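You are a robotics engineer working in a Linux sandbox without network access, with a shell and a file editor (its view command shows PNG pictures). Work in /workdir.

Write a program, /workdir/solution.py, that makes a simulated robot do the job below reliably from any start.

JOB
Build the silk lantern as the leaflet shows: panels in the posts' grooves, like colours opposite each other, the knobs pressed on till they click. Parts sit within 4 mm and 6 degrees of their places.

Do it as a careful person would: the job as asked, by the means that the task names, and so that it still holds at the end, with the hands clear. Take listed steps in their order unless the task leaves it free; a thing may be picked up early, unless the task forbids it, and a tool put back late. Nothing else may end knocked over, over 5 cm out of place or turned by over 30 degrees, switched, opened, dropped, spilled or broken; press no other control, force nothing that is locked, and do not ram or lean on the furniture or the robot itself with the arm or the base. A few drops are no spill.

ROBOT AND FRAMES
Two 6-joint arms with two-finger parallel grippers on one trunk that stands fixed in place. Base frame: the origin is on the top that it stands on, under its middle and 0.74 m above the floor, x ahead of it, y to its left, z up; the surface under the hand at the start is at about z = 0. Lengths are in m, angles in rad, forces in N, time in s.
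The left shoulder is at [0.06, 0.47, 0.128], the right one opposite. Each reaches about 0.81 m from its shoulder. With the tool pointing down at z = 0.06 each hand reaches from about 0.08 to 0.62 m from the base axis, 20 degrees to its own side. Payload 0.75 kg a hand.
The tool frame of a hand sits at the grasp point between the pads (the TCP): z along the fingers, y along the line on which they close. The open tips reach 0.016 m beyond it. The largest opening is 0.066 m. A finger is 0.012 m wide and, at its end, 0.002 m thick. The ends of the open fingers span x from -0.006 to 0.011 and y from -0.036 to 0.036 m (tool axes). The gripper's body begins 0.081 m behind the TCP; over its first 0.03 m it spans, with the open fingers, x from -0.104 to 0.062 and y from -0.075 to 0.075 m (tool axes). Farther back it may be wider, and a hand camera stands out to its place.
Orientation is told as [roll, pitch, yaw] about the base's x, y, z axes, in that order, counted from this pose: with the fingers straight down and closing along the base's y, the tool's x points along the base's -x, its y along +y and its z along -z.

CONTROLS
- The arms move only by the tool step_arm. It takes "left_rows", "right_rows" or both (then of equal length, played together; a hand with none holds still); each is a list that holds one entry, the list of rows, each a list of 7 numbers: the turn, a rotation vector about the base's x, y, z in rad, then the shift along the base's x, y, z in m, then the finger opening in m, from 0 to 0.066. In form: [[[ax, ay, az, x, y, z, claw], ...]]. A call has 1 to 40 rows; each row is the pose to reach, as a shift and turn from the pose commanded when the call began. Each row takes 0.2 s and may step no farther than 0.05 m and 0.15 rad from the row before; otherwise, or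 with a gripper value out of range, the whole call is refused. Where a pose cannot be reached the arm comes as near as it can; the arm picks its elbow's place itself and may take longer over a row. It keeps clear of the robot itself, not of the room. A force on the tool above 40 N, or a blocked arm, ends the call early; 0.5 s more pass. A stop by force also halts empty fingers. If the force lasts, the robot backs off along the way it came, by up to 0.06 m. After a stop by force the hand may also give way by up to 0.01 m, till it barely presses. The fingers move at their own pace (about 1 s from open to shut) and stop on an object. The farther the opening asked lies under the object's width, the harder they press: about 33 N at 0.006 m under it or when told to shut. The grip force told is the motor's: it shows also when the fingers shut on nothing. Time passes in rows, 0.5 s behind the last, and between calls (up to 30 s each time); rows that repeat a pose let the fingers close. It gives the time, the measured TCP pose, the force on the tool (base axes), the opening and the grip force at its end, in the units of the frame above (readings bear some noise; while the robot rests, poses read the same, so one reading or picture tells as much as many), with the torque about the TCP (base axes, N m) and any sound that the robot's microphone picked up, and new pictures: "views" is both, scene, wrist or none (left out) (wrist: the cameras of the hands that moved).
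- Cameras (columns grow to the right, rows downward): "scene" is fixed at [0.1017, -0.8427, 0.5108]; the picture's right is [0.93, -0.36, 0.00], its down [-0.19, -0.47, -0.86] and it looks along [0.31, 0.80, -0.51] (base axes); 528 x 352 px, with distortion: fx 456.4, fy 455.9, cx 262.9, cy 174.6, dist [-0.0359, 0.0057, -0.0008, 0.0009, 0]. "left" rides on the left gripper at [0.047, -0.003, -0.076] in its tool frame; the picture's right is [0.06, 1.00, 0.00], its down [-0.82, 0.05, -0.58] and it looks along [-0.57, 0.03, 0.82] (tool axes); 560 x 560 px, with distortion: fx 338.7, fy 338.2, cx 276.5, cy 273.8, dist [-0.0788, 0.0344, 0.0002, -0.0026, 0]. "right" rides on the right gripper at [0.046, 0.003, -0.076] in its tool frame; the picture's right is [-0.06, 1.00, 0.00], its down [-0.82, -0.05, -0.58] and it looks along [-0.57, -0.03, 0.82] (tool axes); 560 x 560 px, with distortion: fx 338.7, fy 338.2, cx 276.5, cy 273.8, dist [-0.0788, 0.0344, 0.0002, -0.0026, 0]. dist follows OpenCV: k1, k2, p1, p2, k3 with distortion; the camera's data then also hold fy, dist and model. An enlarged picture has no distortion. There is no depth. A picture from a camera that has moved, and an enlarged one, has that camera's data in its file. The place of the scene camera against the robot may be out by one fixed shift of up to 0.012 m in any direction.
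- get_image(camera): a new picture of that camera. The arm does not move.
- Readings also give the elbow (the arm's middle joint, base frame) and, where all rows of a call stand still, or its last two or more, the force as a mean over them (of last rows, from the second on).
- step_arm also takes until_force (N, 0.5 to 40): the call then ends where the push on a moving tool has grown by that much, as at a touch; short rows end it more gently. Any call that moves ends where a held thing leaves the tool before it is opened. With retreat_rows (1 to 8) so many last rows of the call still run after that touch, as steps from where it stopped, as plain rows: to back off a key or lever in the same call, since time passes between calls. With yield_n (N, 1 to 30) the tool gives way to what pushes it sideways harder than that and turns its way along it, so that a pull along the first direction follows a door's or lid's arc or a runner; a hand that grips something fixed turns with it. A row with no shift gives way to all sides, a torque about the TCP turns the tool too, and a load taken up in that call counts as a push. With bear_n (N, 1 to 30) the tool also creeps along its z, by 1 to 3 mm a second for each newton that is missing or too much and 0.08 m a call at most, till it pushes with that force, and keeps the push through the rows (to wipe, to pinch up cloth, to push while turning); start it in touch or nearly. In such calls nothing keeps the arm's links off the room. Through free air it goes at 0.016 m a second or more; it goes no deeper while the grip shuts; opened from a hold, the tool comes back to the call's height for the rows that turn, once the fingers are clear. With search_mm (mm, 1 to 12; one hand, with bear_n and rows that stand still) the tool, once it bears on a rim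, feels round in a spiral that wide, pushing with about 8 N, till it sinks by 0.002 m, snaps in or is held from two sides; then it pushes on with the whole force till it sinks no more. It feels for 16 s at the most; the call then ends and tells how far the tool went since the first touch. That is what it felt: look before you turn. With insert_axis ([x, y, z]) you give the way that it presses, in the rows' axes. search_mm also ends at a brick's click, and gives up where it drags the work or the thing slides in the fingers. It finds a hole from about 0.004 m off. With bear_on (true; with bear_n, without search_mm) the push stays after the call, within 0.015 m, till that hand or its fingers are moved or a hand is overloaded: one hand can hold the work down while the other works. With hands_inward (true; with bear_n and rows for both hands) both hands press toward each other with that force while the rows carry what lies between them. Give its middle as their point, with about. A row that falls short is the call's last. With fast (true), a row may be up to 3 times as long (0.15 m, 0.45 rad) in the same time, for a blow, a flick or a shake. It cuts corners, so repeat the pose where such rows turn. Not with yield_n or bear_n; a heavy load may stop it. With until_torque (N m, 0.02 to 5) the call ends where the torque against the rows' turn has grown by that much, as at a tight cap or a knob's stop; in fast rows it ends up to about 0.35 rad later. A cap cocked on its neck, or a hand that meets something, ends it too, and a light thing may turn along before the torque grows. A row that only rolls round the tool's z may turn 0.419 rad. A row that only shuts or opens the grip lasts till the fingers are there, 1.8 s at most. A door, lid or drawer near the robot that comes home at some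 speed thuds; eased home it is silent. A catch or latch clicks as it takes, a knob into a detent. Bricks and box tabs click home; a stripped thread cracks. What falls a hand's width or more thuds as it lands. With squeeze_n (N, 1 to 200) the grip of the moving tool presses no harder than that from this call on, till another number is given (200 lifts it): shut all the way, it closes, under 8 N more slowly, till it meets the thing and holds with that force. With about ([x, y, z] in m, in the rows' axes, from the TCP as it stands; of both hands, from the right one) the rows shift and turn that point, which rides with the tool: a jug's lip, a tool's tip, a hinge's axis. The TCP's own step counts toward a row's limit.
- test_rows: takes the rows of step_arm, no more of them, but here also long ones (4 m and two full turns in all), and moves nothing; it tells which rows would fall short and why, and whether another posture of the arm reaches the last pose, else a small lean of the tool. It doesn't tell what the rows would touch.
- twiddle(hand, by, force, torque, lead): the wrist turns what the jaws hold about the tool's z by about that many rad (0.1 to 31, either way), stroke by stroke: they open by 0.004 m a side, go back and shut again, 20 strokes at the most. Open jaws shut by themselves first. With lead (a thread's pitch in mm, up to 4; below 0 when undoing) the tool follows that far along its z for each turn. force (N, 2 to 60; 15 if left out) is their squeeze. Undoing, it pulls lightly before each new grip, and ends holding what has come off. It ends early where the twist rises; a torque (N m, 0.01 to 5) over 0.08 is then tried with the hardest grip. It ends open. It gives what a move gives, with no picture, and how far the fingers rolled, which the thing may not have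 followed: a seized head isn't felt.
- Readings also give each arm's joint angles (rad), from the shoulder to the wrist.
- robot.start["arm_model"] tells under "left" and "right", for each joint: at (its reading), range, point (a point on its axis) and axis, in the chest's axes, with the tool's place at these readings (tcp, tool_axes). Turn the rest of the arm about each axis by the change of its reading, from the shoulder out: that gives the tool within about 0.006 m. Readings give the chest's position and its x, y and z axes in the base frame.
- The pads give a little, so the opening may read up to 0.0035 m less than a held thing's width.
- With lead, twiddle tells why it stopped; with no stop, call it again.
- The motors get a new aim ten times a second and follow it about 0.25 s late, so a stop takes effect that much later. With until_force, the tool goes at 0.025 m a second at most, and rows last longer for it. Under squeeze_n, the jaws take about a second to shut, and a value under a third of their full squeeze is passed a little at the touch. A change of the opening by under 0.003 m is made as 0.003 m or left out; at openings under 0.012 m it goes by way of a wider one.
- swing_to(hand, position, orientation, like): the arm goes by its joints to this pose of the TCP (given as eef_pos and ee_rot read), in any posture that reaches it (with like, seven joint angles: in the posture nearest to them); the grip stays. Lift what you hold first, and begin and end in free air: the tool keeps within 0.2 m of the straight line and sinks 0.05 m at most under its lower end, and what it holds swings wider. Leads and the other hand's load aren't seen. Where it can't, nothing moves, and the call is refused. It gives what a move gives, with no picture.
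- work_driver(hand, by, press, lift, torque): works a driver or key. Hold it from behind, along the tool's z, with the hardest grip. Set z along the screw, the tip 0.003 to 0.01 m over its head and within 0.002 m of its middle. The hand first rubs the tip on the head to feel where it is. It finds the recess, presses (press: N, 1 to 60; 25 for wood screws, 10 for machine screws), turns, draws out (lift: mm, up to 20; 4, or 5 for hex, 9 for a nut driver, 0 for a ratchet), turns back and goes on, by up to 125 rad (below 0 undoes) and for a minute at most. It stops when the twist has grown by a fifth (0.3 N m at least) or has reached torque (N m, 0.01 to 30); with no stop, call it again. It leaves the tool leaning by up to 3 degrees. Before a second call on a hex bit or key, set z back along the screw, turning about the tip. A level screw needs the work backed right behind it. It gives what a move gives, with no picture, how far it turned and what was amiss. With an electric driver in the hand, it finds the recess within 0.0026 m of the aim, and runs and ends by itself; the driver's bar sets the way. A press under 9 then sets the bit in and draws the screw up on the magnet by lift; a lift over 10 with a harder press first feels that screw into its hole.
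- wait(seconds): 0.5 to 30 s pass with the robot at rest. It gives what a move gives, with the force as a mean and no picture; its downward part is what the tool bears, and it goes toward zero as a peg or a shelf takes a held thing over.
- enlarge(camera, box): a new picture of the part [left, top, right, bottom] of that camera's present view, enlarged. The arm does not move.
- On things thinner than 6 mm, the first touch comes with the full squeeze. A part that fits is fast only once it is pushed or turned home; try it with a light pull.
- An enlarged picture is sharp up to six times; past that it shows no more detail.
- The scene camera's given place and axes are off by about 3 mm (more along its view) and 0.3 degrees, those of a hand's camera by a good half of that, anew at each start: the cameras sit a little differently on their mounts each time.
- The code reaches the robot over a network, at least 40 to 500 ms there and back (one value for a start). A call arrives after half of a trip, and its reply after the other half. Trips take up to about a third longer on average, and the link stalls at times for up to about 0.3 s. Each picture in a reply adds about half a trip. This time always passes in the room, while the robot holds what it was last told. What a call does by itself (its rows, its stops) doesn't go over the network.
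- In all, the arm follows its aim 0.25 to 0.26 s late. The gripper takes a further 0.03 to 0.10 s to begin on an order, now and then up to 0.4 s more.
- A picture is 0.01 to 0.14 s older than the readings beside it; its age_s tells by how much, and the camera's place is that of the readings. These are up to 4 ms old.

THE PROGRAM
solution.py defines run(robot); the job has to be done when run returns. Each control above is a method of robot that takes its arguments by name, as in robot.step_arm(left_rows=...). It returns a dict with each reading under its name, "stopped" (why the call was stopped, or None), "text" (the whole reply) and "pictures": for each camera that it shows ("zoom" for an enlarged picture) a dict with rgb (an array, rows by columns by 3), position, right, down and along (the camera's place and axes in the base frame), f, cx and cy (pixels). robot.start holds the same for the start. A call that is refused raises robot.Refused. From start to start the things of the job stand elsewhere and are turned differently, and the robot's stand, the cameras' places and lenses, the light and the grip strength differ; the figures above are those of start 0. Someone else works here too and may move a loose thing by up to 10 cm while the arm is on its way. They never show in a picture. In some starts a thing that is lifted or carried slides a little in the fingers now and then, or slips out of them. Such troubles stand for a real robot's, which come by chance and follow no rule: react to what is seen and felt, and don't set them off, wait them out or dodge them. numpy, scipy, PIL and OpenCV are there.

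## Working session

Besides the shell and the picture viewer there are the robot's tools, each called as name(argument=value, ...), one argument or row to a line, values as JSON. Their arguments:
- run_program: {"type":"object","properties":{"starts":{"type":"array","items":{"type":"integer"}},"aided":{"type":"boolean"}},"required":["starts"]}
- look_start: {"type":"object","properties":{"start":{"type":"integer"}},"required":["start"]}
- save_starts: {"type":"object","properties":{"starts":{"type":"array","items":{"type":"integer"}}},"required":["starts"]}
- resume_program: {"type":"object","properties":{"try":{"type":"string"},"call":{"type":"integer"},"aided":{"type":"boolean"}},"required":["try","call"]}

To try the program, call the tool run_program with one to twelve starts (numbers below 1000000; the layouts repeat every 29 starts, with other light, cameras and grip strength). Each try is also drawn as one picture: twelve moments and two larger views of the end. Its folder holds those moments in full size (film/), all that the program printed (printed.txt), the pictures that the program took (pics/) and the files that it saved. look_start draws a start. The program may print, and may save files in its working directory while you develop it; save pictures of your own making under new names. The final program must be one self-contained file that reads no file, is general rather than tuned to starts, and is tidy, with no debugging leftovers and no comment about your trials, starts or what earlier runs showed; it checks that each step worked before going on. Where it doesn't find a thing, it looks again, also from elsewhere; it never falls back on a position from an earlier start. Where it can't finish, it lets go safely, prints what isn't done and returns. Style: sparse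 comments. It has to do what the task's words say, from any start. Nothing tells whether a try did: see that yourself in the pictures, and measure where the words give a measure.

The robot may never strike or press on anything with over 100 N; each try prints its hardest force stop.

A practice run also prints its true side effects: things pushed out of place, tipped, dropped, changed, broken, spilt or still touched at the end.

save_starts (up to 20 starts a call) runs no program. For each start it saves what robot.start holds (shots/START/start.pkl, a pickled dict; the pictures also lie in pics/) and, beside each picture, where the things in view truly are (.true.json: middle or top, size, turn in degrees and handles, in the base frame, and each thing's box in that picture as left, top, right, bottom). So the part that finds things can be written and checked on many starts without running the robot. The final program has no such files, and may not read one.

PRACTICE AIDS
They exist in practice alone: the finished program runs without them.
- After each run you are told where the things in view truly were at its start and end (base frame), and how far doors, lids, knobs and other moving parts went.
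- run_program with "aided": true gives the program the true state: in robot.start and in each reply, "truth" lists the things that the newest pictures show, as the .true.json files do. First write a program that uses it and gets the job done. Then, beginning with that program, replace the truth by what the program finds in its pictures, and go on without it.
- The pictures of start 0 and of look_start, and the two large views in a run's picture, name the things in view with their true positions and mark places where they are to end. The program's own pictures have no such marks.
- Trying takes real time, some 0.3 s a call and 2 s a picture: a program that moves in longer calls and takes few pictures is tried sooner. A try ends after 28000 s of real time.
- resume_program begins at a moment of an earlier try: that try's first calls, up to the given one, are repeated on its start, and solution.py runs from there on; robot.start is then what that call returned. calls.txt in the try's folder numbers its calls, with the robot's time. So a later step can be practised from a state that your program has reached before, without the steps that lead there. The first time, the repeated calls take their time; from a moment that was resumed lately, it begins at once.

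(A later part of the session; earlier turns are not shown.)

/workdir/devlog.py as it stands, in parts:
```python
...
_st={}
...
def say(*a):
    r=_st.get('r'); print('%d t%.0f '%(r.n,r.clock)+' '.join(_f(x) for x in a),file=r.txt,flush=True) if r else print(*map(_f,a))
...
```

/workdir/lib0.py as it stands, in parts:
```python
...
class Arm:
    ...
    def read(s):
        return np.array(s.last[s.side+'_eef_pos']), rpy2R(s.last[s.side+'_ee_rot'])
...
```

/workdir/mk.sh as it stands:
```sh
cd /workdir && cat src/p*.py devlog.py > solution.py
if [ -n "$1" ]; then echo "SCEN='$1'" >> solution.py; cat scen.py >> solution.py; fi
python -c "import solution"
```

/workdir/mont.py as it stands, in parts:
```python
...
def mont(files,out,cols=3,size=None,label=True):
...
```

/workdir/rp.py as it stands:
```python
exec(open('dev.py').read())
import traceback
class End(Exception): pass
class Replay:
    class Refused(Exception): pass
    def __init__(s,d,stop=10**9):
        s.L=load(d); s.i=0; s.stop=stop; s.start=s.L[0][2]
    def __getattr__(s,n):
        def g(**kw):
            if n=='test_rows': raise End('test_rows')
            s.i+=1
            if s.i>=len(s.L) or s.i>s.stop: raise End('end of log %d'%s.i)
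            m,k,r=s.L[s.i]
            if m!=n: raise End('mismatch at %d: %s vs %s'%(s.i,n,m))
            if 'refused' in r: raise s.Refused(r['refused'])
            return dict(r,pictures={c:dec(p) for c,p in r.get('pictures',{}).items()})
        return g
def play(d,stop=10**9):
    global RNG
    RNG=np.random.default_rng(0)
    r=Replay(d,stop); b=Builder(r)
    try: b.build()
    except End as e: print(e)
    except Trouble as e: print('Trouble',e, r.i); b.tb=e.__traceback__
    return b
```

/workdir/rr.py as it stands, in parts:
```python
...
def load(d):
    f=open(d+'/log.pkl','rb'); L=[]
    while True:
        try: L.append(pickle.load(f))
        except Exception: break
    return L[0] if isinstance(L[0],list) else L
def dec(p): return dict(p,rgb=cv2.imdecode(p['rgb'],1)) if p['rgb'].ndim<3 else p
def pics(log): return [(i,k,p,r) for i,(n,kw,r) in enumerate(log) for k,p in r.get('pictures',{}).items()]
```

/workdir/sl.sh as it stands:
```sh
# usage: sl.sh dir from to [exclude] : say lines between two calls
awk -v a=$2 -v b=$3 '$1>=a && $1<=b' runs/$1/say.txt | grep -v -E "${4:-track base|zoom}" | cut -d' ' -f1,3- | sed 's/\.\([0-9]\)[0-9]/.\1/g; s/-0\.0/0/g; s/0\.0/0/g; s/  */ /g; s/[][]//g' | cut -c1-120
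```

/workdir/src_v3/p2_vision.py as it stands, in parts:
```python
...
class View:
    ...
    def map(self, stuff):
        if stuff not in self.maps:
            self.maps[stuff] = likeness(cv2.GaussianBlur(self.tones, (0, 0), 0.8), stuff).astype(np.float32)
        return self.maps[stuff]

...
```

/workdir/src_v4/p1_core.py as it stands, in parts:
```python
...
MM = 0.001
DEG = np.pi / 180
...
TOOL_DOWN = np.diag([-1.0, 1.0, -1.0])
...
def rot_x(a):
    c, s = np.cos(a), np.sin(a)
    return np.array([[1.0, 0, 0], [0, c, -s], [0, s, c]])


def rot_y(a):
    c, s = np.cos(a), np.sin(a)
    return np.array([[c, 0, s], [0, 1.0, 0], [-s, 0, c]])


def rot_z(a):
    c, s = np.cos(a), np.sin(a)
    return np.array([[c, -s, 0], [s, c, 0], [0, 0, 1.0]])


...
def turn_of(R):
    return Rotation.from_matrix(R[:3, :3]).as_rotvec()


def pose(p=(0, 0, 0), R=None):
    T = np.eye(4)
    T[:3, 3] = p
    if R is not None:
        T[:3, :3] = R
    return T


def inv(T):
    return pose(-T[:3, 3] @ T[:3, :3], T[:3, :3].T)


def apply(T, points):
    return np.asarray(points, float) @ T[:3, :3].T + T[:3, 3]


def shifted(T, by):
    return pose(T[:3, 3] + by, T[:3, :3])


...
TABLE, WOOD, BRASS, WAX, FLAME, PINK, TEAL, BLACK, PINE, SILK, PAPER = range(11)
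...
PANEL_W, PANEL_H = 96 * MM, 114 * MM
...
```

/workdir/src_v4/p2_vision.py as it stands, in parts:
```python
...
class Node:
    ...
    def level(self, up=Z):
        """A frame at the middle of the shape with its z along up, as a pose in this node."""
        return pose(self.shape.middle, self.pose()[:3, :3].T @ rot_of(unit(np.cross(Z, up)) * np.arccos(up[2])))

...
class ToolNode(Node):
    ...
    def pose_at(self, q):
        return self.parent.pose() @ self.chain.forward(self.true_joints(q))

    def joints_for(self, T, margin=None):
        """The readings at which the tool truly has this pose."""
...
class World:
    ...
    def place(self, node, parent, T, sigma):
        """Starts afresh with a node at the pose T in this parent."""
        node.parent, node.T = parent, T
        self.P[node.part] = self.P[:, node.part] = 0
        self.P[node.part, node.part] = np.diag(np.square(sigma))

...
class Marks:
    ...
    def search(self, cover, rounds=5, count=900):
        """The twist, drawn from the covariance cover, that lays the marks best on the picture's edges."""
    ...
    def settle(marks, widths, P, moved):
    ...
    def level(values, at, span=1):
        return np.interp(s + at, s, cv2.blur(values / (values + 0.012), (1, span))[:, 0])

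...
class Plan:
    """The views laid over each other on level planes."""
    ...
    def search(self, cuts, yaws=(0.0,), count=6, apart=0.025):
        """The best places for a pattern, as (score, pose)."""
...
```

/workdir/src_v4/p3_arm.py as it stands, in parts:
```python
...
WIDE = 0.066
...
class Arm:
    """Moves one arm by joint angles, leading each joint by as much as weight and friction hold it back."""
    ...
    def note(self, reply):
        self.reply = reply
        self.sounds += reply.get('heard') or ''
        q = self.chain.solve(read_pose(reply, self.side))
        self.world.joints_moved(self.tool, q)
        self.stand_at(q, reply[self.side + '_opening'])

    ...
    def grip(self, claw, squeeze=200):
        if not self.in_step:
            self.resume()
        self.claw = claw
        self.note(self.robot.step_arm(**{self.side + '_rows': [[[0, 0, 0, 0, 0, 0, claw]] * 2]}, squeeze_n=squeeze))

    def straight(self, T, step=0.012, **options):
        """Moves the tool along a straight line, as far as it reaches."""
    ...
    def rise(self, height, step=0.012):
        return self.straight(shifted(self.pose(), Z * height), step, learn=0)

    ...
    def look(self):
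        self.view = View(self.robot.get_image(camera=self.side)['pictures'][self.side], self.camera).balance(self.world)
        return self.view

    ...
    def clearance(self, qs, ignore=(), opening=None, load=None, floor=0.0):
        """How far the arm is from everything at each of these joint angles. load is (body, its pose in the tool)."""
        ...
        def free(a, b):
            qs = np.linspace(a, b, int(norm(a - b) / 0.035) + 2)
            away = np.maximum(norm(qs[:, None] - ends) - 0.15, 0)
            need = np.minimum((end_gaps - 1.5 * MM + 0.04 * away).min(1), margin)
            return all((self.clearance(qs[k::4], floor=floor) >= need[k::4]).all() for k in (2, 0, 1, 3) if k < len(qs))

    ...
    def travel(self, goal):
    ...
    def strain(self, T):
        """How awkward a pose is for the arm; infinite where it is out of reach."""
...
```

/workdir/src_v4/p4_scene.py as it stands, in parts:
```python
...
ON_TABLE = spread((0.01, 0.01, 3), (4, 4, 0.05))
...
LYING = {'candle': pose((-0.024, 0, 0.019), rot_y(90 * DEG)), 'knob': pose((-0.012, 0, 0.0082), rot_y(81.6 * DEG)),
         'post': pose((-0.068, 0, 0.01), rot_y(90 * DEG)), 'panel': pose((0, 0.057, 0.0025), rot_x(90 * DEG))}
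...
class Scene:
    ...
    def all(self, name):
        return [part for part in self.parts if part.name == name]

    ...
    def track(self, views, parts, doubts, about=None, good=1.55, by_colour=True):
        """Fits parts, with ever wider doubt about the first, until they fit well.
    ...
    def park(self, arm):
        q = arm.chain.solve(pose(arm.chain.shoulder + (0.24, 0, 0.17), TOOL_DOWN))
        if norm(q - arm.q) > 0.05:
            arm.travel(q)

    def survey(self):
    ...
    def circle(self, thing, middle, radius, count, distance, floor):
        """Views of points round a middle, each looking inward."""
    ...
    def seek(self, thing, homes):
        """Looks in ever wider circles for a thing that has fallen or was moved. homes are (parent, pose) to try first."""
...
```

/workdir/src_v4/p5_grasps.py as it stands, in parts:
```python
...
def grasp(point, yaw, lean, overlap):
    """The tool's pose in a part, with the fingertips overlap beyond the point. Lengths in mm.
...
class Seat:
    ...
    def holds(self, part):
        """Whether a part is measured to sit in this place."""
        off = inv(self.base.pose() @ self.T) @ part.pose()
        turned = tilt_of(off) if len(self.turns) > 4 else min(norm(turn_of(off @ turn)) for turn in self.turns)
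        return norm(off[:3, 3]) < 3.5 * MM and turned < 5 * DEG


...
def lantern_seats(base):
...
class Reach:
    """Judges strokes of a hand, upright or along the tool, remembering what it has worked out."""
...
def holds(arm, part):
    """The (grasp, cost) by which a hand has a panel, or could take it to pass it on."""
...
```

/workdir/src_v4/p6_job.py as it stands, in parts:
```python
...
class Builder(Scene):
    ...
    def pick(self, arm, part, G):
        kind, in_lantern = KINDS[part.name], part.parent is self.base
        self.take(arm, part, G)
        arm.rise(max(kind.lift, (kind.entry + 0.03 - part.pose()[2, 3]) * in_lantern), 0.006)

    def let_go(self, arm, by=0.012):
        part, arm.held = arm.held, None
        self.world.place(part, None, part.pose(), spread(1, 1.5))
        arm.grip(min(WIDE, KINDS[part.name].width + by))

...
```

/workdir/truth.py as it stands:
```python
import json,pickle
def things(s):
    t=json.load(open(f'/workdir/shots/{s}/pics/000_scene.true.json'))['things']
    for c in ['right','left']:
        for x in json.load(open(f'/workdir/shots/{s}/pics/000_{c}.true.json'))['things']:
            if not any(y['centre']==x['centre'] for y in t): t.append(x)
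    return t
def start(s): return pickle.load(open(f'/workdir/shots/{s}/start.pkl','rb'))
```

```bash
cd /workdir && cat dev.py mont.py o2.py; ls runs/029_start62/ runs/029_start62/film; ls runs/029_start62/pics | tail -5
```

```text
import sys,glob,pickle
for _f in sorted(glob.glob('/workdir/src/p*.py')): exec(compile(open(_f).read(),_f,'exec'))
from rr import *; from mont import mont
from truth import things,start as start_of
def show(world,view,bodies,sc=1,crop=None):
    im=cv2.resize(view.rgb,None,fx=sc,fy=sc,interpolation=cv2.INTER_CUBIC)
    for b in bodies:
        m=Marks(world,view,b)
        if not len(m): continue
        m.measure(4); m.match(1.0)
        for u,q in zip(m.project()[0],m.quality): cv2.circle(im,tuple(int(round(((v+.5)*sc-.5)*16)) for v in u),14,(0,255,0) if q>.25 else (255,0,0),-1,cv2.LINE_AA,4)
    return im if crop is None else im[crop[1]*sc:crop[3]*sc,crop[0]*sc:crop[2]*sc]
np.set_printoptions(suppress=True,linewidth=200)
def say(*a): pass
import sys
from PIL import Image, ImageDraw
def mont(files,out,cols=3,size=None,label=True):
    ims=[Image.open(f).convert('RGB') if isinstance(f,str) else Image.fromarray(f) for f in files]
    if size: ims=[i.resize((size,int(size*i.height/i.width)),Image.LANCZOS) for i in ims]
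    w=max(i.width for i in ims); h=max(i.height for i in ims)
    M=Image.new('RGB',(w*cols,h*((len(ims)+cols-1)//cols)))
    for k,i in enumerate(ims):
        if label and isinstance(files[k],str): ImageDraw.Draw(i).text((3,3),files[k].split('/')[-1],fill=(255,0,0))
        M.paste(i,(k%cols*w,k//cols*h))
    M.save(out)
if __name__=='__main__':
    mont(sys.argv[4:],sys.argv[1],int(sys.argv[2]),int(sys.argv[3]) or None)
exec(open('rp.py').read().replace("exec(open('dev.py').read())","exec(open('dev.py').read()); exec(open(sys.argv[1]+'/solution.py').read().split('import pickle as _pk')[0])"))
d=sys.argv[1]; name=sys.argv[2]; idx=list(map(int,sys.argv[3:])); ims={}; R=[]
_fit=fit
def fit(world,views,bodies):
    r=_fit(world,views,bodies); i=R[0].i; b=[b for b in bodies if b.name==name]
    if i in idx and views and b:
        v=views[0]; px=v.pixels(apply(inv(v.pose())@b[0].pose(),b[0].shape.cloud)); c=px.mean(0).astype(int); h=int(np.ptp(px,axis=0).max()*.65); c=np.clip(c,h,559-h)
        ims[i]=show(world,v,b,3,(c[0]-h,c[1]-h,c[0]+h,c[1]+h))
    return r
_i=Replay.__init__
def ii(s,*a): _i(s,*a); R.append(s)
Replay.__init__=ii
play(d,max(idx)); print(list(ims)); mont(list(ims.values()),'v/a.png',4,330)
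runs/029_start62/:
calls.txt
film
film.png
log.pkl
pics
printed.txt
say.txt
solution.py

runs/029_start62/film:
00_0s.png
01_43s.png
02_96s.png
03_170s.png
04_240s.png
05_336s.png
06_465s.png
07_640s.png
08_838s.png
09_1037s.png
10_1219s.png
11_1390s.png
670_zoom.png
673_left.json
673_left.png
675_left.json
675_left.png
```

```bash
cd /workdir && cat rr.py; cat > pv.py <<'E'
# pv.py dir cols size call...: montage of logged pictures (nearest picture at or after each call)
import sys
from rr import *; from mont import mont
L=load('runs/'+sys.argv[1]); ims=[]
import cv2
for c in sys.argv[4:]:
    crop=None
    if ':' in c: c,crop=c.split(':'); crop=list(map(int,crop.split(',')))
    i=int(c)
    while not L[i][2].get('pictures'): i+=1
    im=dec(list(L[i][2]['pictures'].values())[0])['rgb'].copy()
    if crop: im=np.ascontiguousarray(im[crop[1]:crop[3],crop[0]:crop[2]])
    cv2.putText(im,str(i),(5,20),0,0.6,(255,0,0),2); ims.append(im)
mont(ims,'v/a.png',int(sys.argv[2]),int(sys.argv[3]))
E
rm -f v/a.png; python pv.py 029_start62 3 420 427 429 437 439 472 617
```

```text
import glob,pickle,os,cv2
def last(n=1): return sorted(glob.glob('/workdir/runs/*'))[-n]
def load(d):
    f=open(d+'/log.pkl','rb'); L=[]
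    while True:
        try: L.append(pickle.load(f))
        except Exception: break
    return L[0] if isinstance(L[0],list) else L
def dec(p): return dict(p,rgb=cv2.imdecode(p['rgb'],1)) if p['rgb'].ndim<3 else p
def pics(log): return [(i,k,p,r) for i,(n,kw,r) in enumerate(log) for k,p in r.get('pictures',{}).items()]
```

View /workdir/v/a.png

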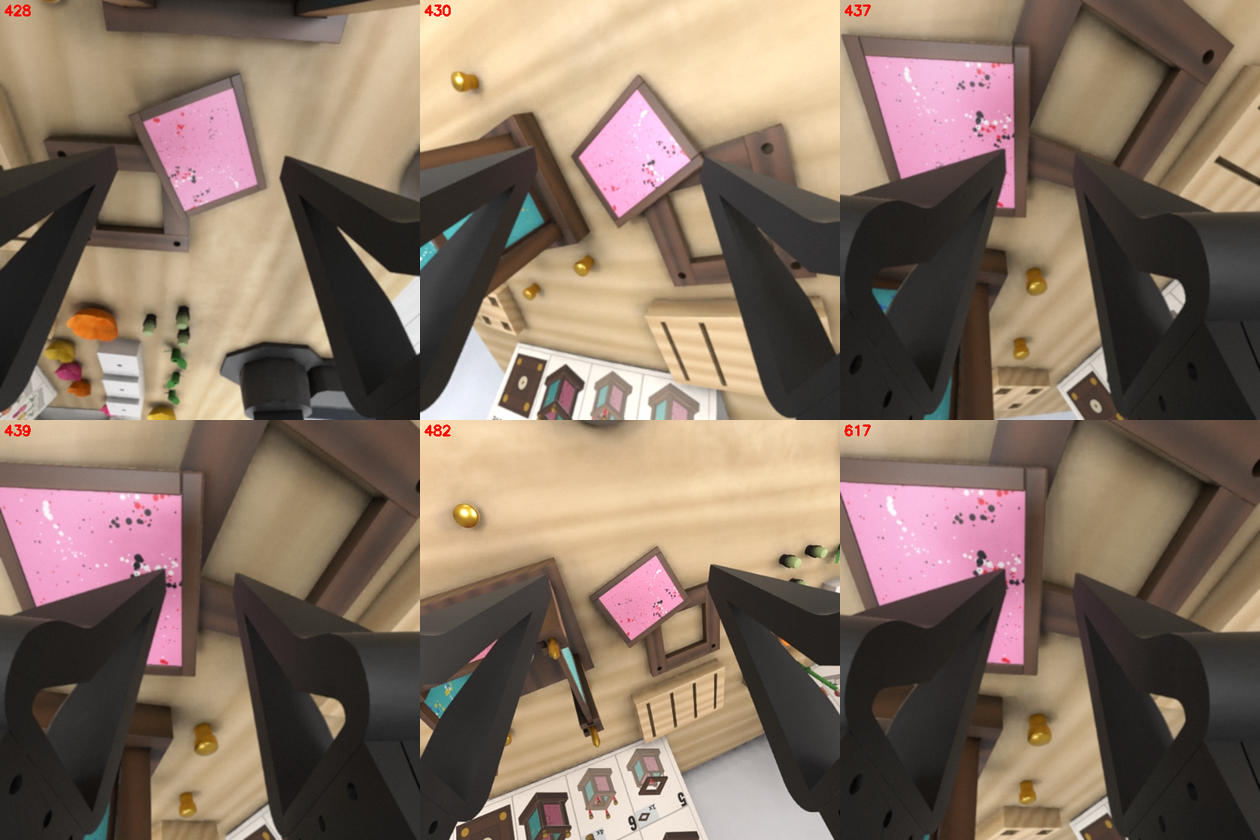

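```bash
cd /workdir && rm -f v/a.png; python pv.py 029_start70 3 420 475 485 488 491 494 496; ./sl.sh 029_start70 462 475
```

```text
463 track panel 0.8 165 0.8 5054
465 track panel 0.9 192 0.8 7024
468 grip panel 3.5 0.6 -0.5 0.5 0.8
473 track panel 0.9 147 0.8 2719
475 track panel 0.9 177 0.7 4902
```

View /workdir/v/a.png

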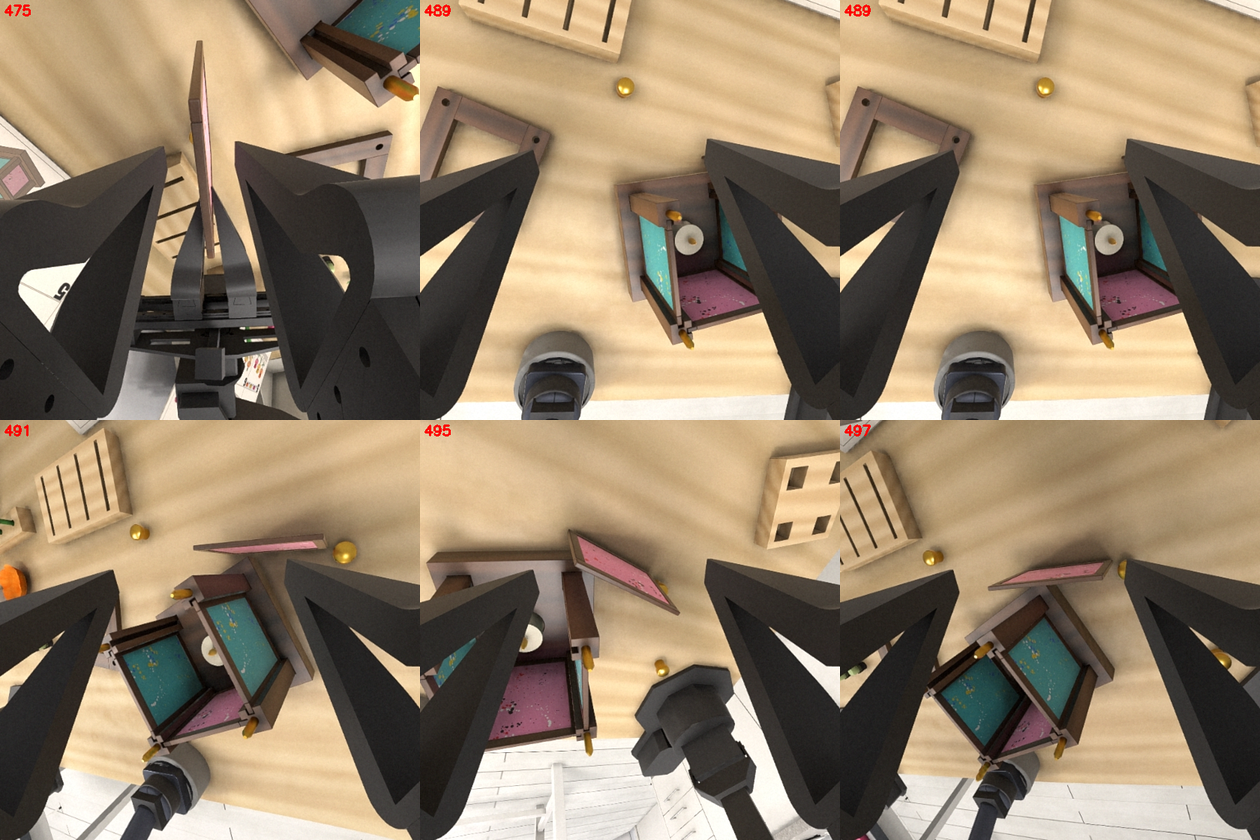

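```bash
cd /workdir && cat >> scen.py <<'E'
def lay_flat(self):
    L=self.left; part=max(self.all('panel'),key=lambda p:p.pose()[1,3])
    disc=cv2.circle(np.zeros((61,61),np.float32),(30,30),30,1,-1)
    spots=[T for s,T in Plan(self.views,(0.08,-0.2),(0.42,0.24)).search([(TABLE,0.0,disc/disc.sum())],count=8,apart=0.03)]
    own=next(G for G,_ in holds(L,part)); self.pick(L,part,own)
    best=[]
    for S in spots[:3]:
        for yaw in np.arange(0,360,15)*DEG:
            H=S@pose(R=rot_z(yaw))@pose((0,0.055,0.008),rot_x(30*DEG)); st=L.strain(H@own)
            if st<3 and L.clearance([L.tool.joints_for(H@own)],floor=-0.01)[0]>0.008: best.append((st+(S is not spots[0]),H,S@pose(R=rot_z(yaw))))
    _,H,S=min(best,key=lambda b:b[0]); L.travel(L.tool.joints_for(H@own)); self.let_go(L); L.straight(L.pose()@pose(-Z*0.03)); L.rise(0.08)
    self.world.place(part,None,S@LYING['panel'],ON_TABLE); self.seek(part,[]); return part
def buildF(self):
    _st['b']=self; self.survey(); self.seats=lantern_seats(self.base); part=lay_flat(self); arm=self.left; self.park(self.right)
    for depth,squeeze,roll in ((3,30,0),(6,10,0),(10,30,0),(10,10,0),(6,10,10),(6,10,-10),(16,20,0)):
        G=holds(arm,part)[0][0]; inner=np.sign(apply(inv(G),part.shape.middle)[1])
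        G=G@pose(Z*0.016)@pose(R=rot_x(inner*roll*DEG))@pose(-Z*0.016)
        arm.claw=0.02; arm.travel(arm.tool.joints_for(shifted(part.pose()@G,Z*0.05)))
        for h in (0.022,0.004):
            sc=self.track([arm.look()],[part],[ON_TABLE*k for k in (0.3,1,2.5)],part.level()); arm.straight(shifted(part.pose()@G,Z*h),0.008)
        arm.settle(shifted(part.pose()@G,Z*0.003),np.zeros((1,3)),0.9*MM,3); T=part.pose()@G
        for d in range(0,depth+1,3 if depth<4 else 2):
            arm.straight(shifted(T,-Z*d*MM),0.002,learn=0,rest=1); say('  down',d,(arm.pose()-T)[:3,3]*1000,arm.reply['left_ft_force'])
        arm.look(); arm.grip(0.0,squeeze); say('note','PINCH',depth,squeeze,roll,arm.opening*1000,(arm.pose()-T)[:3,3]*1000); arm.look()
        if arm.opening>0.004:
            arm.straight(shifted(T,Z*0.03),0.004); arm.note(self.robot.wait(seconds=1)); say('note','LIFTED',arm.opening*1000); arm.look(); arm.straight(shifted(T,Z*0.001),0.004)
        arm.grip(0.02); arm.rise(0.06)
        self.track([arm.look()],[part],[ON_TABLE*k for k in (1,2.5,5)],part.level())
if SCEN=='F': Builder.build=buildF
E
./mk.sh F
```

```text
(no output)
```

run_program(
  starts=[65,66],
)

```text
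start 65: the program ran to its end; ended at 120 s after 44 calls; force stops 0; side effects: lantern panel0 is still touched; picture: runs/030_start65/film.png
truly, at the start (base frame, m): lantern base middle [0.249, -0.291, 0.015], turned 82.0 degrees; battery candle middle [0.391, -0.129, 0.033], turned 103.0 degrees; grooved post middle [0.444, -0.38, 0.088], turned -91.0 degrees; grooved post middle [0.443, -0.44, 0.088], turned -1.0 degrees; grooved post middle [0.503, -0.441, 0.088], turned -91.0 degrees; grooved post middle [0.504, -0.381, 0.088], turned 179.0 degrees; pink silk panel middle [0.482, 0.071, 0.065], turned -5.0 degrees; teal silk panel middle [0.478, 0.03, 0.065], turned -5.0 degrees; pink silk panel middle [0.47, -0.066, 0.065], turned -5.0 degrees; teal silk panel middle [0.474, -0.016, 0.065], turned -5.0 degrees; lantern frame middle [0.155, -0.06, 0.006], turned -122.0 degrees; brass knob middle [0.448, -0.303, 0.013], turned -1.0 degrees; brass knob middle [0.403, -0.288, 0.013], turned -35.0 degrees; poppy stem middle [0.5, 0.357, 0.075], turned -90.0 degrees; stepped block middle [0.365, 0.55, 0.027], turned -90.0 degrees; small yellow petal cup middle [0.48, 0.45, 0.014], turned -65.0 degrees
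truly, at the end (base frame, m): lantern base middle [0.249, -0.291, 0.015], turned 82.0 degrees; battery candle middle [0.391, -0.129, 0.033], turned 103.0 degrees; grooved post middle [0.444, -0.38, 0.088], turned -91.0 degrees; grooved post middle [0.443, -0.44, 0.088], turned -1.0 degrees; grooved post middle [0.503, -0.441, 0.088], turned -91.0 degrees; grooved post middle [0.504, -0.381, 0.088], turned 179.0 degrees; pink silk panel middle [0.481, 0.071, 0.104], turned -5.0 degrees; teal silk panel middle [0.478, 0.03, 0.065], turned -5.0 degrees; pink silk panel middle [0.47, -0.066, 0.065], turned -5.0 degrees; teal silk panel middle [0.474, -0.016, 0.065], turned -5.0 degrees; lantern frame middle [0.155, -0.06, 0.006], turned -122.0 degrees; brass knob middle [0.468, -0.243, 0.013], turned -51.0 degrees; brass knob middle [0.448, -0.303, 0.013], turned -1.0 degrees; brass knob middle [0.403, -0.288, 0.013], turned -35.0 degrees; panel holder middle [0.476, 0.005, 0.014], turned -95.0 degrees; poppy stem middle [0.5, 0.253, 0.075], turned -90.0 degrees
ution.py", line 2431, in run
    builder.build()
    ~~~~~~~~~~~~~^^
  File "solution.py", line 2514, in buildF
    _st['b']=self; self.survey(); self.seats=lantern_seats(self.base); part=lay_flat(self); arm=self.left; self.park(self.right)
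                                                                            ~~~~~~~~^^^^^^
  File "solution.py", line 2511, in lay_flat
    _,H,S=min(best,key=lambda b:b[0]); L.travel(L.tool.joints_for(H@own)); self.let_go(L); L.straight(L.pose()@pose(-Z*0.03)); L.rise(0.08)
          ~~~^^^^^^^^^^^^^^^^^^^^^^^^
ValueError: min() iterable argument is empty

start 66: the program ran to its end; ended at 118 s after 43 calls; force stops 0; side effects: lantern panel0 is still touched; picture: runs/030_start66/film.png
truly, at the start (base frame, m): lantern base middle [0.23, -0.304, 0.015], turned -111.0 degrees; battery candle middle [0.355, -0.447, 0.033], turned 81.0 degrees; grooved post middle [0.436, -0.405, 0.088], turned -74.0 degrees; grooved post middle [0.452, -0.463, 0.088], turned 16.0 degrees; grooved post middle [0.51, -0.447, 0.088], turned -74.0 degrees; grooved post middle [0.494, -0.389, 0.088], turned -164.0 degrees; pink silk panel middle [0.434, 0.019, 0.065], turned -9.0 degrees; teal silk panel middle [0.427, -0.021, 0.065], turned -9.0 degrees; pink silk panel middle [0.412, -0.117, 0.065], turned -9.0 degrees; teal silk panel middle [0.42, -0.067, 0.065], turned -9.0 degrees; lantern frame middle [0.172, -0.032, 0.006], turned 136.0 degrees; brass knob middle [0.289, -0.475, 0.013], turned -85.0 degrees; brass knob middle [0.415, -0.326, 0.013], turned -168.0 degrees; brass knob middle [0.313, -0.55, 0.013], turned -47.0 degrees; brass knob middle [0.502, -0.224, 0.013], turned 85.0 degrees; panel holder middle [0.423, -0.046, 0.014], turned -99.0 degrees
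truly, at the end (base frame, m): lantern base middle [0.23, -0.304, 0.015], turned -111.0 degrees; battery candle middle [0.355, -0.447, 0.033], turned 81.0 degrees; grooved post middle [0.436, -0.405, 0.088], turned -74.0 degrees; grooved post middle [0.452, -0.463, 0.088], turned 16.0 degrees; grooved post middle [0.51, -0.447, 0.088], turned -74.0 degrees; grooved post middle [0.494, -0.389, 0.088], turned -164.0 degrees; pink silk panel middle [0.433, 0.021, 0.102], turned -9.0 degrees; teal silk panel middle [0.427, -0.021, 0.065], turned -9.0 degrees; pink silk panel middle [0.412, -0.117, 0.065], turned -9.0 degrees; teal silk panel middle [0.42, -0.067, 0.065], turned -9.0 degrees; lantern frame middle [0.172, -0.032, 0.006], turned 136.0 degrees; brass knob middle [0.289, -0.475, 0.013], turned -85.0 degrees; brass knob middle [0.415, -0.326, 0.013], turned -168.0 degrees; brass knob middle [0.313, -0.55, 0.013], turned -47.0 degrees; brass knob middle [0.502, -0.224, 0.013], turned 85.0 degrees; panel holder middle [0.423, -0.046, 0.014], turned -99.0 degrees
ution.py", line 2431, in run
    builder.build()
    ~~~~~~~~~~~~~^^
  File "solution.py", line 2514, in buildF
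    _st['b']=self; self.survey(); self.seats=lantern_seats(self.base); part=lay_flat(self); arm=self.left; self.park(self.right)
                                                                            ~~~~~~~~^^^^^^
  File "solution.py", line 2511, in lay_flat
    _,H,S=min(best,key=lambda b:b[0]); L.travel(L.tool.joints_for(H@own)); self.let_go(L); L.straight(L.pose()@pose(-Z*0.03)); L.rise(0.08)
          ~~~^^^^^^^^^^^^^^^^^^^^^^^^
ValueError: min() iterable argument is empty
```

```bash
cd /workdir && python - <<'E'
s=open('scen.py').read()
s=s.replace("for yaw in np.arange(0,360,15)*DEG:\n            H=S@pose(R=rot_z(yaw))@pose((0,0.055,0.008),rot_x(30*DEG))","for yaw,tip in itertools.product(np.arange(0,360,15)*DEG,(15,25,35)):\n            H=S@pose(R=rot_z(yaw))@pose((0,0.055,0.008),rot_x(tip*DEG))")
s=s.replace("for S in spots[:3]:","for S in spots[:5]:").replace("own=next(G for G,_ in holds(L,part)); self.pick(L,part,own)","own=grasp((-27,0,109.5),0 if part.pose()[0,0]>0 else np.pi,-15,11); self.pick(L,part,own)").replace("if st<3 and","if st<6 and")
open('scen.py','w').write(s)
E
./mk.sh F; cat > x2.py <<'E'
exec(open('rp.py').read())
SCEN='F'; _st={}; exec(open('scen.py').read())
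Builder.pick=lambda self,arm,part,G: (print('pick strain',arm.strain(part.pose()@G)),setattr(arm,'held',part),self.world.place(part,arm.tool,inv(G),np.zeros(6)))
def tr(self,q,_t=Arm.travel):
    if self.held: print('travel',q, self.tool.pose_at(q)[:3,3]); raise End('ok')
    _t(self,q)
Arm.travel=tr
for d in ('runs/030_start65','runs/030_start66'): play(d)
E
OMP_NUM_THREADS=1 python x2.py
```

```text
pick strain 0.046151817682362914
travel [-1.09925978  0.31720211  1.55342733 -0.17728107  0.88609617 -0.28261492] [0.26885153 0.00795054 0.11905897]
ok
pick strain 0.10134545125880426
travel [-1.05099613  0.12480892  1.84120033 -0.19035756  0.90536616 -0.20106263] [0.25385214 0.0804503  0.11905963]
ok
```

run_program(
  starts=[65,66],
)

```text
start 65: the program ran to its end; ended at 433 s after 195 calls; force stops 0; side effects: none; picture: runs/031_start65/film.png
truly, at the start (base frame, m): lantern base middle [0.249, -0.291, 0.015], turned 82.0 degrees; battery candle middle [0.391, -0.129, 0.033], turned 103.0 degrees; grooved post middle [0.444, -0.38, 0.088], turned -91.0 degrees; grooved post middle [0.443, -0.44, 0.088], turned -1.0 degrees; grooved post middle [0.503, -0.441, 0.088], turned -91.0 degrees; grooved post middle [0.504, -0.381, 0.088], turned 179.0 degrees; pink silk panel middle [0.482, 0.071, 0.065], turned -5.0 degrees; teal silk panel middle [0.478, 0.03, 0.065], turned -5.0 degrees; pink silk panel middle [0.47, -0.066, 0.065], turned -5.0 degrees; teal silk panel middle [0.474, -0.016, 0.065], turned -5.0 degrees; lantern frame middle [0.155, -0.06, 0.006], turned -122.0 degrees; brass knob middle [0.448, -0.303, 0.013], turned -1.0 degrees; brass knob middle [0.403, -0.288, 0.013], turned -35.0 degrees; poppy stem middle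 [0.5, 0.357, 0.075], turned -90.0 degrees; stepped block middle [0.365, 0.55, 0.027], turned -90.0 degrees; small yellow petal cup middle [0.48, 0.45, 0.014], turned -65.0 degrees
truly, at the end (base frame, m): lantern base middle [0.249, -0.291, 0.015], turned 82.0 degrees; battery candle middle [0.391, -0.129, 0.033], turned 103.0 degrees; grooved post middle [0.444, -0.38, 0.088], turned -91.0 degrees; grooved post middle [0.443, -0.44, 0.088], turned -1.0 degrees; grooved post middle [0.503, -0.441, 0.088], turned -91.0 degrees; grooved post middle [0.504, -0.381, 0.088], turned 179.0 degrees; pink silk panel middle [0.32, 0.005, 0.002], turned -45.0 degrees; teal silk panel middle [0.478, 0.03, 0.065], turned -5.0 degrees; pink silk panel middle [0.47, -0.066, 0.065], turned -5.0 degrees; teal silk panel middle [0.474, -0.016, 0.065], turned -5.0 degrees; lantern frame middle [0.155, -0.06, 0.006], turned -122.0 degrees; brass knob middle [0.203, -0.478, 0.013], turned -84.0 degrees; brass knob middle [0.468, -0.243, 0.013], turned -51.0 degrees; brass knob middle [0.448, -0.303, 0.013], turned -1.0 degrees; brass knob middle [0.403, -0.288, 0.013], turned -35.0 degrees; leaf collar middle [0.26, 0.435, 0.011], turned -60.0 degrees

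start 66: the program ran to its end; ended at 380 s after 183 calls; force stops 0; side effects: none; picture: runs/031_start66/film.png
truly, at the start (base frame, m): lantern base middle [0.23, -0.304, 0.015], turned -111.0 degrees; battery candle middle [0.355, -0.447, 0.033], turned 81.0 degrees; grooved post middle [0.436, -0.405, 0.088], turned -74.0 degrees; grooved post middle [0.452, -0.463, 0.088], turned 16.0 degrees; grooved post middle [0.51, -0.447, 0.088], turned -74.0 degrees; grooved post middle [0.494, -0.389, 0.088], turned -164.0 degrees; pink silk panel middle [0.434, 0.019, 0.065], turned -9.0 degrees; teal silk panel middle [0.427, -0.021, 0.065], turned -9.0 degrees; pink silk panel middle [0.412, -0.117, 0.065], turned -9.0 degrees; teal silk panel middle [0.42, -0.067, 0.065], turned -9.0 degrees; lantern frame middle [0.172, -0.032, 0.006], turned 136.0 degrees; brass knob middle [0.289, -0.475, 0.013], turned -85.0 degrees; brass knob middle [0.415, -0.326, 0.013], turned -168.0 degrees; brass knob middle [0.313, -0.55, 0.013], turned -47.0 degrees; brass knob middle [0.502, -0.224, 0.013], turned 85.0 degrees; panel holder middle [0.423, -0.046, 0.014], turned -99.0 degrees
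truly, at the end (base frame, m): lantern base middle [0.23, -0.304, 0.015], turned -111.0 degrees; battery candle middle [0.355, -0.447, 0.033], turned 81.0 degrees; grooved post middle [0.436, -0.405, 0.088], turned -74.0 degrees; grooved post middle [0.452, -0.463, 0.088], turned 16.0 degrees; grooved post middle [0.51, -0.447, 0.088], turned -74.0 degrees; grooved post middle [0.494, -0.389, 0.088], turned -164.0 degrees; pink silk panel middle [0.344, 0.143, 0.002], turned -26.0 degrees; teal silk panel middle [0.427, -0.021, 0.065], turned -9.0 degrees; pink silk panel middle [0.412, -0.117, 0.065], turned -9.0 degrees; teal silk panel middle [0.42, -0.067, 0.065], turned -9.0 degrees; lantern frame middle [0.172, -0.032, 0.006], turned 136.0 degrees; brass knob middle [0.289, -0.475, 0.013], turned -85.0 degrees; brass knob middle [0.415, -0.326, 0.013], turned -168.0 degrees; brass knob middle [0.313, -0.55, 0.013], turned -47.0 degrees; brass knob middle [0.502, -0.224, 0.013], turned 85.0 degrees; seed head middle [0.307, 0.318, 0.016], turned 90.0 degrees
```

```bash
cd /workdir && ./sl.sh 031_start65 55 200 'track|guess' | head -70; grep note runs/031_start66/say.txt
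```

```text
55 note found panel 1.7 310.4 13.5 9.4 89.7
60 note found panel 1.6 310.8 11.2 2.5 90
70 down 0 0 0.6 2.2 -0.5 1.2 11.6
71 down 3 0.2 0.4 2.2 -1.7 3.1 11.4
73 note PINCH 3 30 0 0 -2.3 -2.0 2.1
85 down 0 -0.9 -0.9 1.9 -0.1 0.5 7.3
86 down 2 -0.9 -1.0 1.8 -0.9 0 11.8
87 down 4 -0.8 -1.2 1.9 -3.0 4.1 12.4
88 down 6 -0.3 -2.0 1.9 -1.9 2.2 15.1
90 note PINCH 6 10 0 0 1.9 -2.0 1.7
102 down 0 0.7 0.1 2.5 -0.5 0.7 10.8
103 down 2 0.8 0 2.4 -2.0 6.9 5.5
104 down 4 1.2 -0.9 2.4 -3.0 7.6 7.8
105 down 6 1.2 -1.1 2.5 -0.7 2.2 13.2
106 down 8 1.2 -1.3 2.5 -1.0 2.1 16.9
107 down 10 1.3 -1.4 2.6 -2.1 4.3 15.9
109 note PINCH 10 30 0 0 5.9 0.1 2.1
121 down 0 -0.5 0 2.5 -2.9 5.4 5.4
122 down 2 -0.4 -0.4 2.5 -3.0 3.4 10.1
123 down 4 -0.2 -0.9 2.5 -2.2 3.4 15.1
124 down 6 0.3 -1.8 2.8 -3.3 5.8 16.2
125 down 8 0.4 -2.2 2.7 -2.1 4.9 17.6
126 down 10 0.8 -2.8 2.7 -3.3 5.1 19.0
128 note PINCH 10 10 0 0 4.7 -2.7 2.4
141 down 0 1.9 -0.4 4.5 1.1 3.7 10.6
142 down 2 1.7 -0.8 4.5 -0.5 2.6 11.9
143 down 4 1.9 -1.6 4.3 0 2.7 16.9
144 down 6 2.0 -2.4 4.3 0.1 2.7 16.5
146 note PINCH 6 10 10 0 8.0 -0.1 2.7
159 down 0 -0.3 -0.8 0.6 -0.7 0.2 7.8
160 down 2 -0.2 -0.9 0.6 -2.4 2.3 9.7
161 down 4 0.2 -1.7 0.4 -2.1 1.2 13.7
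162 down 6 0.3 -1.7 0.5 -3.3 4.1 14.9
164 note PINCH 6 10 -10 14.0 1.6 -3.5 0.4
167 note LIFTED 0
180 down 0 -0.5 0.2 2.0 -1.2 1.4 11.7
181 down 2 -0.5 0 2.2 -1.7 2.0 13.1
182 down 4 -0.2 -0.5 2.2 -1.6 2.9 14.8
183 down 6 0 -0.7 2.2 -2.5 4.0 15.4
184 down 8 0.3 -1.4 1.9 -3.1 3.3 13.3
185 down 10 0.8 -2.5 2.1 -0.7 2.2 18.2
186 down 12 1.5 -3.9 2.0 -2.6 8.0 16.0
187 down 14 1.7 -4.7 2.1 -1.0 2.3 19.3
188 down 16 2.0 -5.1 2.1 -0.7 -0.4 20.5
190 note PINCH 16 20 0 0 8.2 -1.7 2.1
192 !! step_arm None None OUT OF REACH
195 cpu 41.2 322
53 t149 note found panel 1.63 [335.12 147.74 2.55] 90.00
57 t162 note found panel 1.60 [335.10 147.10 2.52] 90.00
68 t188 note PINCH 3 30 0 0.00 [-0.08 -2.76 1.58]
84 t212 note PINCH 6 10 0 0.00 [2.36 -2.51 1.53]
102 t239 note PINCH 10 30 0 0.00 [3.60 -1.57 1.49]
120 t267 note PINCH 10 10 0 0.00 [3.41 -1.17 1.63]
136 t291 note PINCH 6 10 10 0.00 [-3.03 -9.37 3.00]
153 t322 note PINCH 6 10 -10 14.40 [0.04 -3.63 1.59]
156 t326 note LIFTED 0.00
178 t366 note PINCH 16 20 0 0.00 [4.82 -4.07 2.52]
```

```bash
cd /workdir && cat >> scen.py <<'E'
def buildG(self):
    _st['b']=self; self.survey(); self.seats=lantern_seats(self.base); part=lay_flat(self); arm=self.left; self.park(self.right)
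    for mode,squeeze,inset in (('corner',8,18),('corner',20,18),('edge',8,40),('edge',8,50),('drag',8,4),('drag',8,8)):
        T=part.pose(); up=np.sign(T[2,1]); F=T@pose(Z*PANEL_H/2,rot_x(-up*np.pi/2)); ways=[]
        for sx,sy,k in itertools.product((-1,1),(-1,1),(0,1)):
            if mode=='corner':
                c=np.array([48*sx,57*sy,-1.8])-np.array([sx,sy,0])*inset*0.707; yaw=np.arctan2(sy,sx)+k*np.pi
                R=rot_z(yaw)@TOOL_DOWN; op=0.062
            elif mode=='edge':
                c=np.array([46*sx,20*sy,1.0]); R=rot_y(sx*inset*DEG)@rot_z((k-.5)*np.pi)@TOOL_DOWN; op=0.0075
            else:
                c=np.array([0,0,2.5]); R=rot_z(k*np.pi+sx*np.pi/4+np.pi/4)@TOOL_DOWN; op=0.06
            H=F@pose((c-R@(2.5,0,16))*MM,R); st=Reach(arm).strain(H,0.04)
            if st<5 and Reach(arm).free(H,0.04,op,part,0.0): ways.append((st,inv(T)@H,op))
        if not ways: say('note','none',mode); continue
        _,G,op=min(ways,key=lambda w:w[0])
        arm.claw=op; arm.travel(arm.tool.joints_for(shifted(part.pose()@G,Z*0.05)))
        for h in (0.022,0.006):
            sc=self.track([arm.look()],[part],[ON_TABLE*k for k in (0.3,1,2.5)],part.level()); arm.straight(shifted(part.pose()@G,Z*h),0.008)
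        arm.settle(shifted(part.pose()@G,Z*0.003),np.zeros((1,3)),0.9*MM,3); T=part.pose()@G
        arm.straight(shifted(T,-Z*(inset if mode=='drag' else 1)*MM),0.002,learn=0,rest=1); say('  down',(arm.pose()-T)[:3,3]*1000,arm.reply['left_ft_force'])
        if mode=='drag':
            P=part.pose(); arm.straight(shifted(T@pose(R=rot_z(0.2)),np.array([-0.03,0,-inset*MM])),0.004,learn=0,rest=1); M=arm.pose()@inv(G); arm.rise(0.06)
            self.world.place(part,None,M,ON_TABLE); sc=self.track([arm.look()],[part],[ON_TABLE*k for k in (1,2.5,5)],part.level()); say('note','DRAG',sc,(M-P)[:3,3]*1000,(part.pose()-P)[:3,3]*1000,turn_of(part.pose()@inv(P))/DEG)
            continue
        arm.look(); arm.grip(0.0,squeeze); say('note','PINCH',mode,squeeze,inset,arm.opening*1000,(arm.pose()-T)[:3,3]*1000); arm.look()
        if arm.opening>0.002:
            arm.straight(shifted(T,Z*0.03),0.004); arm.note(self.robot.wait(seconds=1)); say('note','LIFTED',arm.opening*1000); arm.look(); arm.straight(shifted(T,Z*0.001),0.004)
        arm.grip(op); arm.rise(0.06); arm.claw=WIDE; arm.rise(0.03)
        self.track([arm.look()],[part],[ON_TABLE*k for k in (1,2.5,5,8)],part.level())
if SCEN=='G': Builder.build=buildG
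E
./mk.sh G
```

```text
(no output)
```

run_program(
  starts=[65,66],
)

```text
start 65: the program ran to its end; ended at 344 s after 146 calls; force stops 0; side effects: none; picture: runs/032_start65/film.png
truly, at the start (base frame, m): lantern base middle [0.249, -0.291, 0.015], turned 82.0 degrees; battery candle middle [0.391, -0.129, 0.033], turned 103.0 degrees; grooved post middle [0.444, -0.38, 0.088], turned -91.0 degrees; grooved post middle [0.443, -0.44, 0.088], turned -1.0 degrees; grooved post middle [0.503, -0.441, 0.088], turned -91.0 degrees; grooved post middle [0.504, -0.381, 0.088], turned 179.0 degrees; pink silk panel middle [0.482, 0.071, 0.065], turned -5.0 degrees; teal silk panel middle [0.478, 0.03, 0.065], turned -5.0 degrees; pink silk panel middle [0.47, -0.066, 0.065], turned -5.0 degrees; teal silk panel middle [0.474, -0.016, 0.065], turned -5.0 degrees; lantern frame middle [0.155, -0.06, 0.006], turned -122.0 degrees; brass knob middle [0.448, -0.303, 0.013], turned -1.0 degrees; brass knob middle [0.403, -0.288, 0.013], turned -35.0 degrees; poppy stem middle [0.5, 0.357, 0.075], turned -90.0 degrees; stepped block middle [0.365, 0.55, 0.027], turned -90.0 degrees; small yellow petal cup middle [0.48, 0.45, 0.014], turned -65.0 degrees
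truly, at the end (base frame, m): lantern base middle [0.249, -0.291, 0.015], turned 82.0 degrees; battery candle middle [0.391, -0.129, 0.033], turned 103.0 degrees; grooved post middle [0.444, -0.38, 0.088], turned -91.0 degrees; grooved post middle [0.443, -0.44, 0.088], turned -1.0 degrees; grooved post middle [0.503, -0.441, 0.088], turned -91.0 degrees; grooved post middle [0.504, -0.381, 0.088], turned 179.0 degrees; pink silk panel middle [0.307, -0.026, 0.002], turned -42.0 degrees; teal silk panel middle [0.478, 0.03, 0.065], turned -5.0 degrees; pink silk panel middle [0.47, -0.066, 0.065], turned -5.0 degrees; teal silk panel middle [0.474, -0.016, 0.065], turned -5.0 degrees; lantern frame middle [0.151, -0.064, 0.006], turned -126.0 degrees; brass knob middle [0.203, -0.478, 0.013], turned -84.0 degrees; brass knob middle [0.468, -0.243, 0.013], turned -51.0 degrees; brass knob middle [0.448, -0.303, 0.013], turned -1.0 degrees; brass knob middle [0.403, -0.288, 0.013], turned -35.0 degrees; leaf collar middle [0.26, 0.435, 0.011], turned -60.0 degrees

start 66: the program ran to its end; ended at 306 s after 140 calls; force stops 0; side effects: none; picture: runs/032_start66/film.png
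truly, at the start (base frame, m): lantern base middle [0.23, -0.304, 0.015], turned -111.0 degrees; battery candle middle [0.355, -0.447, 0.033], turned 81.0 degrees; grooved post middle [0.436, -0.405, 0.088], turned -74.0 degrees; grooved post middle [0.452, -0.463, 0.088], turned 16.0 degrees; grooved post middle [0.51, -0.447, 0.088], turned -74.0 degrees; grooved post middle [0.494, -0.389, 0.088], turned -164.0 degrees; pink silk panel middle [0.434, 0.019, 0.065], turned -9.0 degrees; teal silk panel middle [0.427, -0.021, 0.065], turned -9.0 degrees; pink silk panel middle [0.412, -0.117, 0.065], turned -9.0 degrees; teal silk panel middle [0.42, -0.067, 0.065], turned -9.0 degrees; lantern frame middle [0.172, -0.032, 0.006], turned 136.0 degrees; brass knob middle [0.289, -0.475, 0.013], turned -85.0 degrees; brass knob middle [0.415, -0.326, 0.013], turned -168.0 degrees; brass knob middle [0.313, -0.55, 0.013], turned -47.0 degrees; brass knob middle [0.502, -0.224, 0.013], turned 85.0 degrees; panel holder middle [0.423, -0.046, 0.014], turned -99.0 degrees
truly, at the end (base frame, m): lantern base middle [0.23, -0.304, 0.015], turned -111.0 degrees; battery candle middle [0.355, -0.447, 0.033], turned 81.0 degrees; grooved post middle [0.436, -0.405, 0.088], turned -74.0 degrees; grooved post middle [0.452, -0.463, 0.088], turned 16.0 degrees; grooved post middle [0.51, -0.447, 0.088], turned -74.0 degrees; grooved post middle [0.494, -0.389, 0.088], turned -164.0 degrees; pink silk panel middle [0.266, 0.061, 0.002], turned -32.0 degrees; teal silk panel middle [0.427, -0.021, 0.065], turned -9.0 degrees; pink silk panel middle [0.412, -0.117, 0.065], turned -9.0 degrees; teal silk panel middle [0.42, -0.067, 0.065], turned -9.0 degrees; lantern frame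 middle [0.171, -0.033, 0.006], turned 136.0 degrees; brass knob middle [0.289, -0.475, 0.013], turned -85.0 degrees; brass knob middle [0.415, -0.326, 0.013], turned -168.0 degrees; brass knob middle [0.313, -0.55, 0.013], turned -47.0 degrees; brass knob middle [0.502, -0.224, 0.013], turned 85.0 degrees; seed head middle [0.307, 0.318, 0.016], turned 90.0 degrees
```

```bash
cd /workdir && ./sl.sh 032_start65 61 200 'track|guess' | head -70; ./sl.sh 032_start66 58 200 'track|guess'
```

```text
68 down 0.4 0.1 0.3 1.4 -0.2 2.1
70 note PINCH corner 8 18 0 1.3 1.1 -1.3
84 down 0.2 0.7 -0.8 0.3 -1.2 3.9
86 note PINCH corner 20 18 0 -2.1 0.5 -1.0
100 down -0.7 0.8 0 -3.0 4.3 10.5
102 note PINCH edge 8 40 0.5 -0.7 0.3 0.1
114 down 0 -0.8 1.7 -1.4 1.7 3.4
116 !! step_arm stopped in row 2 (left hand): the held thing left the tool; the commanded pose is now the measured one N
116 note PINCH edge 8 50 0 -0.8 -0.6 -0.8
130 down 0 -1.2 -1.0 -1.4 1.2 3.8
133 note DRAG 1.6 -18.1 -9.4 -0.8 -3.1 0.2 -0.9 -0.2 0.2 -0.4
142 down -0.8 -3.6 -0.2 -1.8 0.9 14.4
145 note DRAG 1.7 -13.4 -8.5 0 -4.4 -0.2 0.1 0.2 -0.1 -0.6
146 cpu 35.0 323
65 down 1.1 1.1 0.8 0.1 1.4 14.1
67 note PINCH corner 8 18 38.4 -9.9 -2.1 0.5
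70 note LIFTED 0
83 down 0.8 0.6 0.8 -0.2 1.6 11.3
85 note PINCH corner 20 18 0 -7.7 -2.4 0.8
97 down 0.3 -0.2 2.0 -0.1 5.2 12.0
99 note PINCH edge 8 40 0.4 0 -1.0 2.1
111 down 1.0 -0.9 2.6 -0.1 1.0 8.1
113 note PINCH edge 8 50 0 0.2 -0.4 -0.3
125 down 0.1 -0.7 0.4 -1.7 2.1 13.3
128 note DRAG 1.6 -14.9 -7.1 1.1 -4.2 -1.8 0.7 0.2 0.4 -0.4
136 down 0.1 -0.1 0.6 -3.3 4.3 19.8
139 note DRAG 1.6 -10.1 -6.3 0.3 -2.0 -0.6 -0.7 0.1 -0.1 -0.3
140 cpu 33.9 324
```

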